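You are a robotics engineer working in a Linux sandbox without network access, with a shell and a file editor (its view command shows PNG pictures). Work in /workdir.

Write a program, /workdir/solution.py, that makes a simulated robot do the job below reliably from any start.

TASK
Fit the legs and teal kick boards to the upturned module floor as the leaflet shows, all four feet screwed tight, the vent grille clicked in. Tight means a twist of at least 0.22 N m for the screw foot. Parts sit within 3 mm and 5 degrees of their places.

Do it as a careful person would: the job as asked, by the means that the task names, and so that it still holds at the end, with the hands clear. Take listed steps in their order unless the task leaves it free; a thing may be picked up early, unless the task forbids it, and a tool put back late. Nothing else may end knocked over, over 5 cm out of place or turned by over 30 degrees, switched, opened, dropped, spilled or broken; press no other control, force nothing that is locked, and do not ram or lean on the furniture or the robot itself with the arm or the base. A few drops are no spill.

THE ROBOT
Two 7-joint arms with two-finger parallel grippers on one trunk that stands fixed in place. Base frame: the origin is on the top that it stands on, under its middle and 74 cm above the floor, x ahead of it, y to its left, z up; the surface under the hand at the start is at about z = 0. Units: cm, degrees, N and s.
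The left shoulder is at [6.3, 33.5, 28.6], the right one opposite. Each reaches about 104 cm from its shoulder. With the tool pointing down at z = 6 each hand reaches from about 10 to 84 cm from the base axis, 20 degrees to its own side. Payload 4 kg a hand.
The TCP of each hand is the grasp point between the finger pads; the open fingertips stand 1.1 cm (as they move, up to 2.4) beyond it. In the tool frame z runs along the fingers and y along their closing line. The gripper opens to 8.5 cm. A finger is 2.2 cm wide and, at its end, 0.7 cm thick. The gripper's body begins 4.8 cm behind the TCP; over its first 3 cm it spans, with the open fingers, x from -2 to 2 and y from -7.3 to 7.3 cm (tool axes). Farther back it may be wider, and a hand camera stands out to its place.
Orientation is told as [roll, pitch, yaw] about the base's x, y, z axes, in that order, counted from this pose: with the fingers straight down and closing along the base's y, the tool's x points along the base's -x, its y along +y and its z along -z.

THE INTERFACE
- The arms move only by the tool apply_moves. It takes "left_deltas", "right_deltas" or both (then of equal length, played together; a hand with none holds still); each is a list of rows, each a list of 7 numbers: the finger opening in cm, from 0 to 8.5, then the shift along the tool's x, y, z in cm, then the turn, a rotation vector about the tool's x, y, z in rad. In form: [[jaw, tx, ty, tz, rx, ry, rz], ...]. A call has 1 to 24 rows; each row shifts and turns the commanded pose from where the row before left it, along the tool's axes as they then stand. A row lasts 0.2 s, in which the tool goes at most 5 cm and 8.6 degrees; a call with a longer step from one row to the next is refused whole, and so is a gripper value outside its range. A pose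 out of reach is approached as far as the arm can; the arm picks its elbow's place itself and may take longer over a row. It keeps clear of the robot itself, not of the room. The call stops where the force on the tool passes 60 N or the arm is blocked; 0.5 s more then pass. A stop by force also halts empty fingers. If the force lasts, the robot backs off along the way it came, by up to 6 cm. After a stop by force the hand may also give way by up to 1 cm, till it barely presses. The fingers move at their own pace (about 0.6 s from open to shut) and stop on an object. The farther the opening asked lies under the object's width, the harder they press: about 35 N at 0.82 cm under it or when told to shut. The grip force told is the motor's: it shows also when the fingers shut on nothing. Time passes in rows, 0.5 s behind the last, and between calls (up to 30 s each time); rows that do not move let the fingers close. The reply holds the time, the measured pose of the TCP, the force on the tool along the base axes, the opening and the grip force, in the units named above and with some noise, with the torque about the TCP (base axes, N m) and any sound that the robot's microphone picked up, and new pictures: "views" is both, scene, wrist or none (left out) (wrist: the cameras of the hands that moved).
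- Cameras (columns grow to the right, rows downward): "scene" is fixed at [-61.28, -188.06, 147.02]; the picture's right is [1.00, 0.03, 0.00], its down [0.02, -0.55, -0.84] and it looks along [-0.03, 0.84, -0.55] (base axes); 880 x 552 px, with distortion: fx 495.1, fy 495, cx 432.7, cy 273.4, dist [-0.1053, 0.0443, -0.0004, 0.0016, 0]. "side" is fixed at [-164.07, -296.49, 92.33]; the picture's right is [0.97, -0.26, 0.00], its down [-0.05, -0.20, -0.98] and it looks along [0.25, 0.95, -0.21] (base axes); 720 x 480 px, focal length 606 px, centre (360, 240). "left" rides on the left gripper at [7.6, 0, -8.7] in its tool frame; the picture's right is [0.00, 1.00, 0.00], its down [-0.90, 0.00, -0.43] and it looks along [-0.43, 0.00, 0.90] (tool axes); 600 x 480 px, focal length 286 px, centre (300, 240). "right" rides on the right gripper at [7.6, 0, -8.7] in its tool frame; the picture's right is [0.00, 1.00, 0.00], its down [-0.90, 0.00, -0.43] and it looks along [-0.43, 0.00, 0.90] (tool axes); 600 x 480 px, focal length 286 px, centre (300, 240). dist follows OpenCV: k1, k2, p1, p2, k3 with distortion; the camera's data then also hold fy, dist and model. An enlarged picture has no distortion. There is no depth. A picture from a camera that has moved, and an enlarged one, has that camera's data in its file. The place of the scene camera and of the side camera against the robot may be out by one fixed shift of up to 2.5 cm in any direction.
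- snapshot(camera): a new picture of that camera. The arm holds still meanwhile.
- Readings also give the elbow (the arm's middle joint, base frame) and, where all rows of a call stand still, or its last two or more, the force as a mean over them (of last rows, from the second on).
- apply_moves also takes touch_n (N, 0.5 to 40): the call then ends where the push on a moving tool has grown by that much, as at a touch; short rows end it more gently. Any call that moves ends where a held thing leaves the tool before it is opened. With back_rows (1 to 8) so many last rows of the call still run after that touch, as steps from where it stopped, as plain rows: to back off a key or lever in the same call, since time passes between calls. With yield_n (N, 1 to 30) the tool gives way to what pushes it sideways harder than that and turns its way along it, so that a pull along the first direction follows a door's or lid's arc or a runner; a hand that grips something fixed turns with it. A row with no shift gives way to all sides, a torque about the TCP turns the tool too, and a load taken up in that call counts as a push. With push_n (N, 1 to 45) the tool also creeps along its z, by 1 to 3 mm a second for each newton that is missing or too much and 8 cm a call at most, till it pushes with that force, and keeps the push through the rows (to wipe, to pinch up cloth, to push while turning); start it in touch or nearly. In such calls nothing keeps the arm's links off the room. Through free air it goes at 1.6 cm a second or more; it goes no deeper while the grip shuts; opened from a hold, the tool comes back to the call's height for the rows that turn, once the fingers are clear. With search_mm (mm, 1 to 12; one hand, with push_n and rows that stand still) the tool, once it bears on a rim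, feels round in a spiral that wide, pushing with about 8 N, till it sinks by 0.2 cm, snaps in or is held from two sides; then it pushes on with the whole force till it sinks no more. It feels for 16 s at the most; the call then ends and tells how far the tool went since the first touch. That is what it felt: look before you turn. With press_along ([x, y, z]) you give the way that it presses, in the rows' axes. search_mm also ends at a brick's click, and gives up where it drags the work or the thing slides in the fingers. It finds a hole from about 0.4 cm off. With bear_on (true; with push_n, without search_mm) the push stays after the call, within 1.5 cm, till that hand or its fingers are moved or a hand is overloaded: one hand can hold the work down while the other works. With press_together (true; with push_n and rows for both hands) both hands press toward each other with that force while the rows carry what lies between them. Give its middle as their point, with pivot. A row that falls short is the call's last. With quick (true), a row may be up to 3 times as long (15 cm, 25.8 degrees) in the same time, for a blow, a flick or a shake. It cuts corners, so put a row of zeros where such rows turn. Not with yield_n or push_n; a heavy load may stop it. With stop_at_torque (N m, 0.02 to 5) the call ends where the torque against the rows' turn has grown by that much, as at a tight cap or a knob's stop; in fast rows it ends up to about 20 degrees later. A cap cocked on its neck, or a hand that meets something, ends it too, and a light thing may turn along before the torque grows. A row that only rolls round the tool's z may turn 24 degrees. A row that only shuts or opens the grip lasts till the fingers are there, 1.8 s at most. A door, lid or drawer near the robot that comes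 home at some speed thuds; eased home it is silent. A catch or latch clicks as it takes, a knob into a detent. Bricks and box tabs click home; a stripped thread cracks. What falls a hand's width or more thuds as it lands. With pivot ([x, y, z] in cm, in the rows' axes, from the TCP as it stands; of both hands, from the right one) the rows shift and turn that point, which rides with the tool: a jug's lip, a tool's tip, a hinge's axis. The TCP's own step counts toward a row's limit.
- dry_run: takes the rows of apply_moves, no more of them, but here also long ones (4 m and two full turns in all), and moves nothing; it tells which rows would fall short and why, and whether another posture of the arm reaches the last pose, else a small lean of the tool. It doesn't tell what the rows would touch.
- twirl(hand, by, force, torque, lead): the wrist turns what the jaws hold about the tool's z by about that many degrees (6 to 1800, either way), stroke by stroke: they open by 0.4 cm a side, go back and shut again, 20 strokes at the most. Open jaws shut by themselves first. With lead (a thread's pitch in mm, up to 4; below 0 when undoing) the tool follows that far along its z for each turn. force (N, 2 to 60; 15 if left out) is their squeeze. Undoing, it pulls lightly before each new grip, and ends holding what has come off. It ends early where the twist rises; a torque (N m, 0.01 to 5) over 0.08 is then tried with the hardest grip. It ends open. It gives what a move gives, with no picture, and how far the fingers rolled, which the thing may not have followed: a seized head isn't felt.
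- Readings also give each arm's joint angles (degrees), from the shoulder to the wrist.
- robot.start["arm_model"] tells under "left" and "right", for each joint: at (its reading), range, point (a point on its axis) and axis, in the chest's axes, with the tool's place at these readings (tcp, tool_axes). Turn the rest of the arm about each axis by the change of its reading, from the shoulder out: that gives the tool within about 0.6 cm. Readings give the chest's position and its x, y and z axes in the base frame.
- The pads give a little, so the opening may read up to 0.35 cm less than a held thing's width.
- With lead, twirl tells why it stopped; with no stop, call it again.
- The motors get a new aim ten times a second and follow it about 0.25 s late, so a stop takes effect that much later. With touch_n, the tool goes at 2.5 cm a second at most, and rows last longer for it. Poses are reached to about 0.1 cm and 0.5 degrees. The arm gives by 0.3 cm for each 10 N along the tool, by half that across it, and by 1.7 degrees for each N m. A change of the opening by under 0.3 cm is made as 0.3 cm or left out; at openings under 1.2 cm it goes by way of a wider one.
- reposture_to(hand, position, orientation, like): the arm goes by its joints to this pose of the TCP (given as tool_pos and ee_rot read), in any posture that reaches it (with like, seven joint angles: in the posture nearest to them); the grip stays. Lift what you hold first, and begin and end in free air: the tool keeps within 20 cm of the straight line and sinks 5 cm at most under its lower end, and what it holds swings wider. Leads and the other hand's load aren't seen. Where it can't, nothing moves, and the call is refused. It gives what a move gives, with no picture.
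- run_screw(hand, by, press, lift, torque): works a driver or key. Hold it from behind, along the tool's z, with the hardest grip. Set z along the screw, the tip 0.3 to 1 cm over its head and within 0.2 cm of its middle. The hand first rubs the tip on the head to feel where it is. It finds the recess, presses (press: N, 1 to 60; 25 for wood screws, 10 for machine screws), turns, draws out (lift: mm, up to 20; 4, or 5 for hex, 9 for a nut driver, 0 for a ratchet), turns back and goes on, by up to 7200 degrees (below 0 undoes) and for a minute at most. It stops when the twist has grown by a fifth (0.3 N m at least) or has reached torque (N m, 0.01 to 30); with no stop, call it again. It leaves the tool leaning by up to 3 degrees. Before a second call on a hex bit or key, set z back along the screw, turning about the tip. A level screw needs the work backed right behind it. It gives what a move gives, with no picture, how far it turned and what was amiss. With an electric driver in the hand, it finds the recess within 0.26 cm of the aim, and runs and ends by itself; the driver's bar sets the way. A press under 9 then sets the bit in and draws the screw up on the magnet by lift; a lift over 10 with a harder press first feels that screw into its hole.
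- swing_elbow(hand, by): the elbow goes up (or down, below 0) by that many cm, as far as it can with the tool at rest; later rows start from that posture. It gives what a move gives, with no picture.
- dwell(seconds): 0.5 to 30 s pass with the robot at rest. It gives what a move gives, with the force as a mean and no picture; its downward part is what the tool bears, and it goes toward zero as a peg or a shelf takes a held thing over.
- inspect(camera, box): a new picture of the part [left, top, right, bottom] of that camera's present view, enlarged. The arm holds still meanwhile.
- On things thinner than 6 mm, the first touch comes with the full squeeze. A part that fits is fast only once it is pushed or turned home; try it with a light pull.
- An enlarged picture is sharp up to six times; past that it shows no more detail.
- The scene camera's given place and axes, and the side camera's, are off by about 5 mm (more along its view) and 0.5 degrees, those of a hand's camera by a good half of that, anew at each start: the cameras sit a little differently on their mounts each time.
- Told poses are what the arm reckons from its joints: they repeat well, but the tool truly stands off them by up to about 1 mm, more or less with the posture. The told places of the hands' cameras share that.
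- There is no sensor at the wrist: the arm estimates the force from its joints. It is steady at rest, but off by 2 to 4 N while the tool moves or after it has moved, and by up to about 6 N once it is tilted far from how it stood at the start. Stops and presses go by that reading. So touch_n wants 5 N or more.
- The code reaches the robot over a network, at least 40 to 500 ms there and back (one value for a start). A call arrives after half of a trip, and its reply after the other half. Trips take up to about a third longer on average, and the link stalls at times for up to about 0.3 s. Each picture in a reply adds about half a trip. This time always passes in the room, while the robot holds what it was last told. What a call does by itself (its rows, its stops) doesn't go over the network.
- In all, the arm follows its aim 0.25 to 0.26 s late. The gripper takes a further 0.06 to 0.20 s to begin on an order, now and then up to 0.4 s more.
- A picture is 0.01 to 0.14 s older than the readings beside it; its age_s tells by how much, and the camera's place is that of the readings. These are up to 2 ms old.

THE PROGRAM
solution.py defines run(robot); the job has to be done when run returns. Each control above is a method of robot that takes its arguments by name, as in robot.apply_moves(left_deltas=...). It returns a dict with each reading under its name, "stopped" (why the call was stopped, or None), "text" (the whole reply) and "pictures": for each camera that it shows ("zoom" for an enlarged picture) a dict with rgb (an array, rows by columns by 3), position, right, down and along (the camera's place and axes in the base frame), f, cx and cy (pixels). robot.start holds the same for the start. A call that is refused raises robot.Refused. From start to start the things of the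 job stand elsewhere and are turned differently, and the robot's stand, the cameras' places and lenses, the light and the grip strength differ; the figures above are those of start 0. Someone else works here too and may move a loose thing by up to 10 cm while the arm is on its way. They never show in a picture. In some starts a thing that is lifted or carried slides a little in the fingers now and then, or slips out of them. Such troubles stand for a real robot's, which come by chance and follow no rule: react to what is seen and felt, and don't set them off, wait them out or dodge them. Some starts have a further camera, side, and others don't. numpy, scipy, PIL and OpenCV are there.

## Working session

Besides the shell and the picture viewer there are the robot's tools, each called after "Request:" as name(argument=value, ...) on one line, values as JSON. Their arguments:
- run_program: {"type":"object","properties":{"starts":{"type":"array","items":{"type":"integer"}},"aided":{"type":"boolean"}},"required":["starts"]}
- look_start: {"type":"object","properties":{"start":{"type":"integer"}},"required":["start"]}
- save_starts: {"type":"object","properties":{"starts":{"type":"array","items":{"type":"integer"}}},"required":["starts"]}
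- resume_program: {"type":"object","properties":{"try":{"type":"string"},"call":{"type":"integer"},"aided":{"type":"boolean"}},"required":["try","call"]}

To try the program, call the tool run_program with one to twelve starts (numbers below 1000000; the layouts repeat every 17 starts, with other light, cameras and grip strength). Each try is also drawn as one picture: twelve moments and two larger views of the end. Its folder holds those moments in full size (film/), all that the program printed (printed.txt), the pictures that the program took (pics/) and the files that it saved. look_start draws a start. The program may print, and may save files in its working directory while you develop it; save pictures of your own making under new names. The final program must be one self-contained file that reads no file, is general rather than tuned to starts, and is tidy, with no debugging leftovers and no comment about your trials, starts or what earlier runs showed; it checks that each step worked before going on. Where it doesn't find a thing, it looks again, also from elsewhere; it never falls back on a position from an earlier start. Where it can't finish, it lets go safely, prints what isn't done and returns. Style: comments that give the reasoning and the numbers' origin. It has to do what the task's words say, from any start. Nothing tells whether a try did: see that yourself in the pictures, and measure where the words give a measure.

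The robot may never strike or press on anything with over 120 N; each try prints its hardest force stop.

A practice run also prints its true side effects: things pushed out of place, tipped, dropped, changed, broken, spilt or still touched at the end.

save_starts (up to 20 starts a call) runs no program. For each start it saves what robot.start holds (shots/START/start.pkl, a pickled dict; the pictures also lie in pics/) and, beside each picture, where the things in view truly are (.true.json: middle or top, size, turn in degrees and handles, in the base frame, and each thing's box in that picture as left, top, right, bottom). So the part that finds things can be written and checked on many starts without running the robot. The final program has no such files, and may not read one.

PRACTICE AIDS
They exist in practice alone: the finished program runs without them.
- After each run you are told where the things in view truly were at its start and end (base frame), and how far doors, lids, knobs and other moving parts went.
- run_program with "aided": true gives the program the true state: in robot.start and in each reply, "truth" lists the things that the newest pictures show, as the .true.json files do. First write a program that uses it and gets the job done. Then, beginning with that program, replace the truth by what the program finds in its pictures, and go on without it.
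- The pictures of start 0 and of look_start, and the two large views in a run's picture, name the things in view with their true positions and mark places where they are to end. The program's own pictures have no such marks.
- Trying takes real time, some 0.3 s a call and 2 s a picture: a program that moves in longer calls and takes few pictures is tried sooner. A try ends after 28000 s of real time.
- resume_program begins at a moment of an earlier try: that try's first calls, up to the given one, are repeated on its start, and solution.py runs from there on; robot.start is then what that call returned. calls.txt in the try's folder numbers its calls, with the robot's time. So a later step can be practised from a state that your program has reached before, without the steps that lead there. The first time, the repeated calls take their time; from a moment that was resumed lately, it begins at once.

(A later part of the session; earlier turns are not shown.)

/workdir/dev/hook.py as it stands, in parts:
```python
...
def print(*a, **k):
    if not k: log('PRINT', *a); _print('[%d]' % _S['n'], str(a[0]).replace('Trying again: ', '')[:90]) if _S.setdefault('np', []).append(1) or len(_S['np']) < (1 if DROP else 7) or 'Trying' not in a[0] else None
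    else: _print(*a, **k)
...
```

```bash
cd /workdir && cat > dev/gauge.py <<'EOF'
import numpy as np
def run(robot):
    cy = CY
    def go(rows, **k): return robot.apply_moves(right_deltas=rows, **k)
    def down(jaw, by):
        n = int(np.ceil(abs(by) / 2)); return go([[jaw, 0, 0, by / n, 0, 0, 0]] * n)
    def to(x, y, yaw, jaw):
        robot.reposture_to(hand='right', position=[x, y, 22], orientation=[0, 0, yaw])
        go([[jaw, 0, 0, 0, 0, 0, 0]])
    def turn(jaw, d):
        return go([[jaw, 0, 0, 0, 0, 0, np.radians(d)]] + [[jaw, 0, 0, 0, 0, 0, 0]] * 2)
    plan = iter([+1, -1, 0, +1])
    for x in (38.32, 26.7):
        for y in (cy - 9.5, cy + 9.5):
            way = next(plan)
            to(x, y, 0, 6.0); down(6.0, 11.5)
            s = way or 1
            for _ in range(2): turn(6.0, -6 * s)
            base = [turn(6.0, 0.8 * s)['right_moment'][2] for _ in range(15)]
            m0 = np.mean(base)
            r = go([[0, 0, 0, 0, 0, 0, 0]]); a0 = r['right_ee_rot'][2]
            print('foot', x, y, 'way', way, 'baseline %.2f sd %.2f' % (m0, np.std(base)), 'pos', r['right_tool_pos'], 'w', r['right_grip_width'], r['right_grip_force'])
            log = []
            for i in range(30 if way else 0):
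                r = turn(0, 0.8 * way)
                log.append((a0 - r['right_ee_rot'][2], r['right_moment'][2] - m0, r['right_grip_width']))
                if r.get('heard'): print('heard', r['heard'], i)
            if log:
                L = np.array(log).reshape(-1, 5, 3).mean(axis=1)
                print('   mean of 5 (deg clockwise, N m, width):', np.round(L, 2).tolist())
                print('   all', np.round(np.array(log)[:, 1], 2).tolist())
            go([[6.0, 0, 0, 0, 0, 0, 0]]); down(6.0, -11.5)
EOF
sed 's/cy = CY/cy = -5.0/' dev/gauge.py > solution.py
```

```text
(no output)
```

Request:
resume_program(try="052_start414", call=513)

```text
start 414: the program ran to its end; ended at 2176 s after 182 calls; force stops 0; side effects: none; picture: runs/055_start414/film.png
truly, at the start (base frame, cm): plinth leg middle [46.2, -18.7, 2.8], turned 171.0 degrees; plinth leg middle [30.7, -28.2, 2.8], turned 101.0 degrees; plinth leg middle [17.2, -14.2, 2.8], turned 44.0 degrees; plinth leg middle [37.6, -45.7, 2.8], turned 59.0 degrees; short kick board middle [34.5, 18.0, 3.4], turned 0.0 degrees; short kick board middle [47.3, 31.5, 2.9], turned -23.0 degrees; long kick board middle [34.5, 45.8, 2.9], turned -6.0 degrees; screw foot middle [43.8, -34.7, 1.1], turned -125.0 degrees; screw foot middle [25.3, -43.3, 1.1], turned 107.0 degrees; screw foot middle [23.3, -31.1, 1.1], turned 81.0 degrees; screw foot middle [15.9, -24.4, 1.1], turned -35.0 degrees; vent grille middle [40.6, -25.7, 0.9], turned 25.0 degrees; plinth leaflet middle [60.7, 0.1, 13.3], turned -88.0 degrees; module floor middle [32.5, -5.0, 4.3], turned -90.0 degrees
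truly, at the end (base frame, cm): plinth leg middle [26.7, 4.5, 4.6], turned -175.0 degrees; plinth leg middle [26.6, -14.5, 4.6], turned 131.0 degrees; plinth leg middle [38.3, 4.5, 4.6], turned 29.0 degrees; plinth leg middle [38.3, -14.6, 4.6], turned 98.0 degrees; short kick board middle [32.5, 6.0, 4.7], turned -180.0 degrees; short kick board middle [32.5, -15.9, 4.7], turned 0.0 degrees; long kick board middle [25.5, -4.9, 4.7], turned -90.0 degrees; screw foot middle [38.3, 4.5, 8.4], turned -112.0 degrees; screw foot middle [26.7, 4.5, 8.4], turned 99.0 degrees; screw foot middle [38.3, -14.5, 8.4], turned 90.0 degrees; screw foot middle [26.7, -14.5, 8.4], turned 130.0 degrees; vent grille middle [23.2, -4.9, 5.7], turned 90.0 degrees; module floor middle [32.5, -5.0, 4.3], turned -90.0 degrees; plinth leaflet middle [60.7, 0.1, 13.3], turned -88.0 degrees
foot 38.32 -14.5 way 1 baseline 0.13 sd 0.08 pos [38.32, -14.56, 10.53] w 4.29 35.4
   mean of 5 (deg clockwise, N m, width): [[1.9, 0.17, 4.29], [6.08, 0.13, 4.26], [10.24, -0.01, 4.21], [14.36, -0.19, 4.15], [18.66, -0.32, 4.05], [21.78, 0.17, 3.97]]
   all [0.22, 0.29, -0.05, 0.22, 0.13, 0.11, 0.26, 0.08, 0.32, -0.12, 0.19, 0.05, -0.22, 0.05, -0.14, -0.25, -0.34, 0.02, -0.14, -0.24, -0.18, -0.23, -0.52, -0.29, -0.39, -0.15, -0.27, 0.46, 0.29, 0.5]
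foot 38.32 4.5 way -1 baseline -0.05 sd 0.06 pos [38.31, 4.45, 10.53] w 4.12 35.5
   mean of 5 (deg clockwise, N m, width): [[-2.04, -0.64, 4.14], [-6.12, -0.45, 4.18], [-10.1, -0.45, 4.21], [-14.16, -0.58, 4.23], [-18.28, -0.14, 4.29], [-22.32, -0.23, 4.29]]
   all [-0.93, -0.91, -0.49, -0.47, -0.4, -0.41, -0.27, -0.49, -0.76, -0.33, -0.41, -0.38, -0.72, -0.45, -0.28, -0.66, -0.62, -0.71, -0.27, -0.62, -0.11, -0.23, -0.01, -0.3, -0.04, -0.19, -0.39, -0.02, -0.38, -0.17]
foot 26.7 -14.5 way 0 baseline 0.11 sd 0.06 pos [26.64, -14.56, 10.45] w 4.29 35.7
foot 26.7 4.5 way 1 baseline -0.02 sd 0.09 pos [26.7, 4.45, 10.48] w 4.19 35.4
   mean of 5 (deg clockwise, N m, width): [[2.36, -0.05, 4.14], [6.52, -0.23, 4.03], [9.5, 0.44, 3.97], [12.92, 0.62, 4.01], [16.96, 0.53, 4.1], [21.08, 0.45, 4.16]]
   all [-0.12, 0.05, -0.24, -0.01, 0.05, -0.29, -0.32, -0.28, -0.25, -0.04, 0.1, 0.28, 0.49, 0.72, 0.59, 0.67, 0.59, 0.69, 0.63, 0.51, 0.62, 0.63, 0.37, 0.48, 0.52, 0.46, 0.5, 0.43, 0.36, 0.48]
```

```bash
cd /workdir && cat > dev/gauge2.py <<'EOF'
import numpy as np
def run(robot):
    cy = CY
    def go(rows, **k): return robot.apply_moves(right_deltas=rows, **k)
    def down(jaw, by):
        n = int(np.ceil(abs(by) / 2)); return go([[jaw, 0, 0, by / n, 0, 0, 0]] * n)
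    robot.reposture_to(hand='right', position=[23.2, cy, 22], orientation=[0, 0, 90])
    go([[3.5, 0, 0, 0, 0, 0, 0]]); down(3.5, 14.2)
    go([[0, 0, 0, 0, 0, 0, 0]])
    r = robot.dwell(seconds=0.6); f0, z0 = r['right_force'][2], r['right_tool_pos'][2]
    log = []
    for i in range(8):
        r = go([[0, 0, 0, -0.1, 0, 0, 0]] + [[0] * 7] * 3)
        log.append((round(r['right_tool_pos'][2] - z0, 2), round(r['right_force'][2] - f0, 1), r.get('heard')))
    print('grille width', r['right_grip_width'], '(cm up, N):', log)
EOF
sed 's/cy = CY/cy = -5.0/' dev/gauge2.py > solution.py
```

```text
(no output)
```

Request:
resume_program(try="052_start414", call=513)

```text
start 414: the program ran to its end; ended at 1913 s after 13 calls; force stops 0; side effects: plinth vent is still touched; picture: runs/056_start414/film.png
truly, at the start (base frame, cm): plinth leg middle [46.2, -18.7, 2.8], turned 171.0 degrees; plinth leg middle [30.7, -28.2, 2.8], turned 101.0 degrees; plinth leg middle [17.2, -14.2, 2.8], turned 44.0 degrees; plinth leg middle [37.6, -45.7, 2.8], turned 59.0 degrees; short kick board middle [34.5, 18.0, 3.4], turned 0.0 degrees; short kick board middle [47.3, 31.5, 2.9], turned -23.0 degrees; long kick board middle [34.5, 45.8, 2.9], turned -6.0 degrees; screw foot middle [43.8, -34.7, 1.1], turned -125.0 degrees; screw foot middle [25.3, -43.3, 1.1], turned 107.0 degrees; screw foot middle [23.3, -31.1, 1.1], turned 81.0 degrees; screw foot middle [15.9, -24.4, 1.1], turned -35.0 degrees; vent grille middle [40.6, -25.7, 0.9], turned 25.0 degrees; plinth leaflet middle [60.7, 0.1, 13.3], turned -88.0 degrees; module floor middle [32.5, -5.0, 4.3], turned -90.0 degrees
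truly, at the end (base frame, cm): plinth leg middle [26.6, 4.5, 4.6], turned -175.0 degrees; plinth leg middle [26.6, -14.5, 4.6], turned 131.0 degrees; plinth leg middle [38.3, 4.5, 4.6], turned 29.0 degrees; plinth leg middle [38.3, -14.5, 4.6], turned 98.0 degrees; short kick board middle [32.5, 6.0, 4.7], turned -180.0 degrees; short kick board middle [32.5, -15.9, 4.7], turned 0.0 degrees; long kick board middle [25.5, -5.0, 5.4], turned -90.0 degrees; screw foot middle [38.3, 4.5, 8.4], turned -119.0 degrees; screw foot middle [26.7, 4.5, 8.4], turned 102.0 degrees; screw foot middle [38.3, -14.5, 8.4], turned 90.0 degrees; screw foot middle [26.7, -14.5, 8.4], turned 129.0 degrees; vent grille middle [23.2, -5.0, 6.4], turned 90.0 degrees; module floor middle [32.5, -5.0, 4.3], turned -90.0 degrees; plinth leaflet middle [60.7, 0.1, 13.3], turned -88.0 degrees
grille width 1.82 (cm up, N): [(0.07, -0.1, None), (0.12, -0.4, None), (0.25, -0.8, None), (0.39, -2.4, None), (0.44, -2.1, None), (0.57, -3.1, None), (0.68, -2.6, None), (0.73, -2.9, None)]
```

```bash
cd /workdir && cp dev/final_solution.py solution.py && md5sum solution.py runs/053_start424/solution.py && python -m py_compile solution.py && grep -n "open(\|pickle\|truth\|imwrite" solution.py
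```

```text
bfcdad852439d12c8c1b3e6cb2532711  solution.py
bfcdad852439d12c8c1b3e6cb2532711  runs/053_start424/solution.py
```

Request:
run_program(starts=[7001,7007,7013])

```text
start 7001: the program ran to its end; ended at 1647 s after 471 calls; force stops 0; side effects: none; picture: runs/057_start7001/film.png
truly, at the start (base frame, cm): plinth leg middle [36.8, -27.5, 2.8], turned -82.0 degrees; plinth leg middle [39.9, -36.1, 2.8], turned 152.0 degrees; plinth leg middle [15.9, -27.2, 2.8], turned -13.0 degrees; plinth leg middle [8.0, -13.1, 2.8], turned -99.0 degrees; short kick board middle [34.5, 18.0, 3.4], turned 0.0 degrees; short kick board middle [34.5, 27.0, 3.4], turned 0.0 degrees; long kick board middle [35.5, 35.8, 3.4], turned 0.0 degrees; screw foot middle [28.7, -40.0, 1.1], turned -117.0 degrees; screw foot middle [44.6, -23.7, 1.1], turned 133.0 degrees; screw foot middle [18.7, -41.2, 1.1], turned -79.0 degrees; screw foot middle [28.3, -29.8, 1.1], turned -105.0 degrees; vent grille middle [33.7, -52.7, 0.9], turned -156.0 degrees; module floor middle [32.5, -5.0, 4.3], turned -90.0 degrees; plinth leaflet middle [62.4, -9.0, 13.3], turned -90.0 degrees
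truly, at the end (base frame, cm): plinth leg middle [26.7, 4.5, 4.6], turned -36.0 degrees; plinth leg middle [38.3, -14.4, 4.6], turned -170.0 degrees; plinth leg middle [38.3, 4.5, 4.6], turned 68.0 degrees; plinth leg middle [26.7, -14.5, 4.6], turned -129.0 degrees; short kick board middle [32.5, 5.8, 4.7], turned -180.0 degrees; short kick board middle [32.5, -15.9, 4.7], turned 0.0 degrees; long kick board middle [25.5, -5.1, 4.7], turned -90.0 degrees; screw foot middle [26.6, 4.5, 8.4], turned -145.0 degrees; screw foot middle [38.2, 4.5, 8.4], turned -131.0 degrees; screw foot middle [26.7, -14.5, 8.4], turned -42.0 degrees; screw foot middle [38.3, -14.5, 8.4], turned 102.0 degrees; vent grille middle [23.2, -5.1, 5.7], turned 90.0 degrees
Trying again: the short board slipped out of the fingers.
Trying again: the foot slipped out of the fingers.
Trying again: the foot is not where it was.
Done: legs, kick boards, feet and grille are fitted.

start 7007: the program ran to its end; ended at 1650 s after 415 calls; force stops 0; side effects: none; picture: runs/057_start7007/film.png
truly, at the start (base frame, cm): plinth leg middle [14.0, -24.7, 2.8], turned 37.0 degrees; plinth leg middle [20.6, -50.4, 2.8], turned 33.0 degrees; plinth leg middle [4.7, -19.6, 2.8], turned 108.0 degrees; plinth leg middle [35.2, -23.8, 2.8], turned 110.0 degrees; short kick board middle [34.5, 18.0, 3.4], turned 0.0 degrees; short kick board middle [34.5, 27.0, 3.4], turned 0.0 degrees; long kick board middle [35.5, 35.8, 3.4], turned 0.0 degrees; screw foot middle [44.8, -30.9, 1.1], turned -16.0 degrees; screw foot middle [50.1, -47.8, 1.1], turned 84.0 degrees; screw foot middle [16.4, -13.0, 1.1], turned 81.0 degrees; screw foot middle [33.0, -38.3, 1.1], turned 36.0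 degrees; vent grille middle [32.9, -51.2, 0.9], turned 25.0 degrees; module floor middle [32.5, -5.0, 4.3], turned -90.0 degrees; plinth leaflet middle [59.3, -9.3, 13.3], turned -91.0 degrees
truly, at the end (base frame, cm): plinth leg middle [26.6, -14.5, 4.6], turned 37.0 degrees; plinth leg middle [26.6, 4.6, 4.6], turned 135.0 degrees; plinth leg middle [38.3, 4.5, 4.6], turned 153.0 degrees; plinth leg middle [38.2, -14.5, 4.6], turned 124.0 degrees; short kick board middle [32.4, 6.0, 4.7], turned 180.0 degrees; short kick board middle [32.4, -15.9, 4.7], turned 0.0 degrees; long kick board middle [25.5, -4.9, 4.7], turned -90.0 degrees; screw foot middle [38.3, 4.5, 8.4], turned -17.0 degrees; screw foot middle [38.2, -14.5, 8.4], turned 124.0 degrees; screw foot middle [26.6, -14.5, 8.4], turned 63.0 degrees; screw foot middle [26.7, 4.5, 8.4], turned 18.0 degrees; vent grille middle [23.2, -4.9, 5.7], turned 89.0 degrees
Done: legs, kick boards, feet and grille are fitted.

start 7013: the program ran to its end; ended at 1546 s after 436 calls; force stops 0; side effects: none; picture: runs/057_start7013/film.png
truly, at the start (base frame, cm): plinth leg middle [17.2, -20.7, 2.8], turned -47.0 degrees; plinth leg middle [46.0, -30.6, 2.8], turned -37.0 degrees; plinth leg middle [27.9, -52.0, 2.8], turned 171.0 degrees; plinth leg middle [45.2, -52.2, 2.8], turned -161.0 degrees; short kick board middle [34.5, 18.0, 3.4], turned 0.0 degrees; short kick board middle [34.5, 27.0, 3.4], turned 0.0 degrees; long kick board middle [41.8, 38.1, 2.9], turned -173.0 degrees; screw foot middle [44.0, -23.6, 1.1], turned 78.0 degrees; screw foot middle [47.8, -13.3, 1.1], turned 97.0 degrees; screw foot middle [19.1, -38.2, 1.1], turned -162.0 degrees; screw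 foot middle [30.7, -29.5, 1.1], turned 170.0 degrees; vent grille middle [44.1, -42.6, 2.0], turned -114.0 degrees; module floor middle [32.5, -5.0, 4.3], turned -90.0 degrees; plinth leaflet middle [62.4, -9.0, 13.3], turned -90.0 degrees
truly, at the end (base frame, cm): plinth leg middle [26.7, -14.6, 4.6], turned -36.0 degrees; plinth leg middle [38.3, -14.6, 4.6], turned -38.0 degrees; plinth leg middle [38.3, 4.5, 4.6], turned -99.0 degrees; plinth leg middle [26.7, 4.5, 4.6], turned -70.0 degrees; short kick board middle [32.5, 5.9, 4.7], turned 180.0 degrees; short kick board middle [32.5, -16.0, 4.7], turned 0.0 degrees; long kick board middle [25.5, -5.0, 4.7], turned -90.0 degrees; screw foot middle [38.3, 4.5, 8.4], turned 28.0 degrees; screw foot middle [38.3, -14.5, 8.4], turned -61.0 degrees; screw foot middle [26.7, 4.4, 8.4], turned 129.0 degrees; screw foot middle [26.7, -14.6, 8.4], turned -149.0 degrees; vent grille middle [23.2, -5.0, 5.7], turned -90.0 degrees
Trying again: the short board slipped out of the fingers.
Trying again: the foot slipped out of the fingers.
Done: legs, kick boards, feet and grille are fitted.
```

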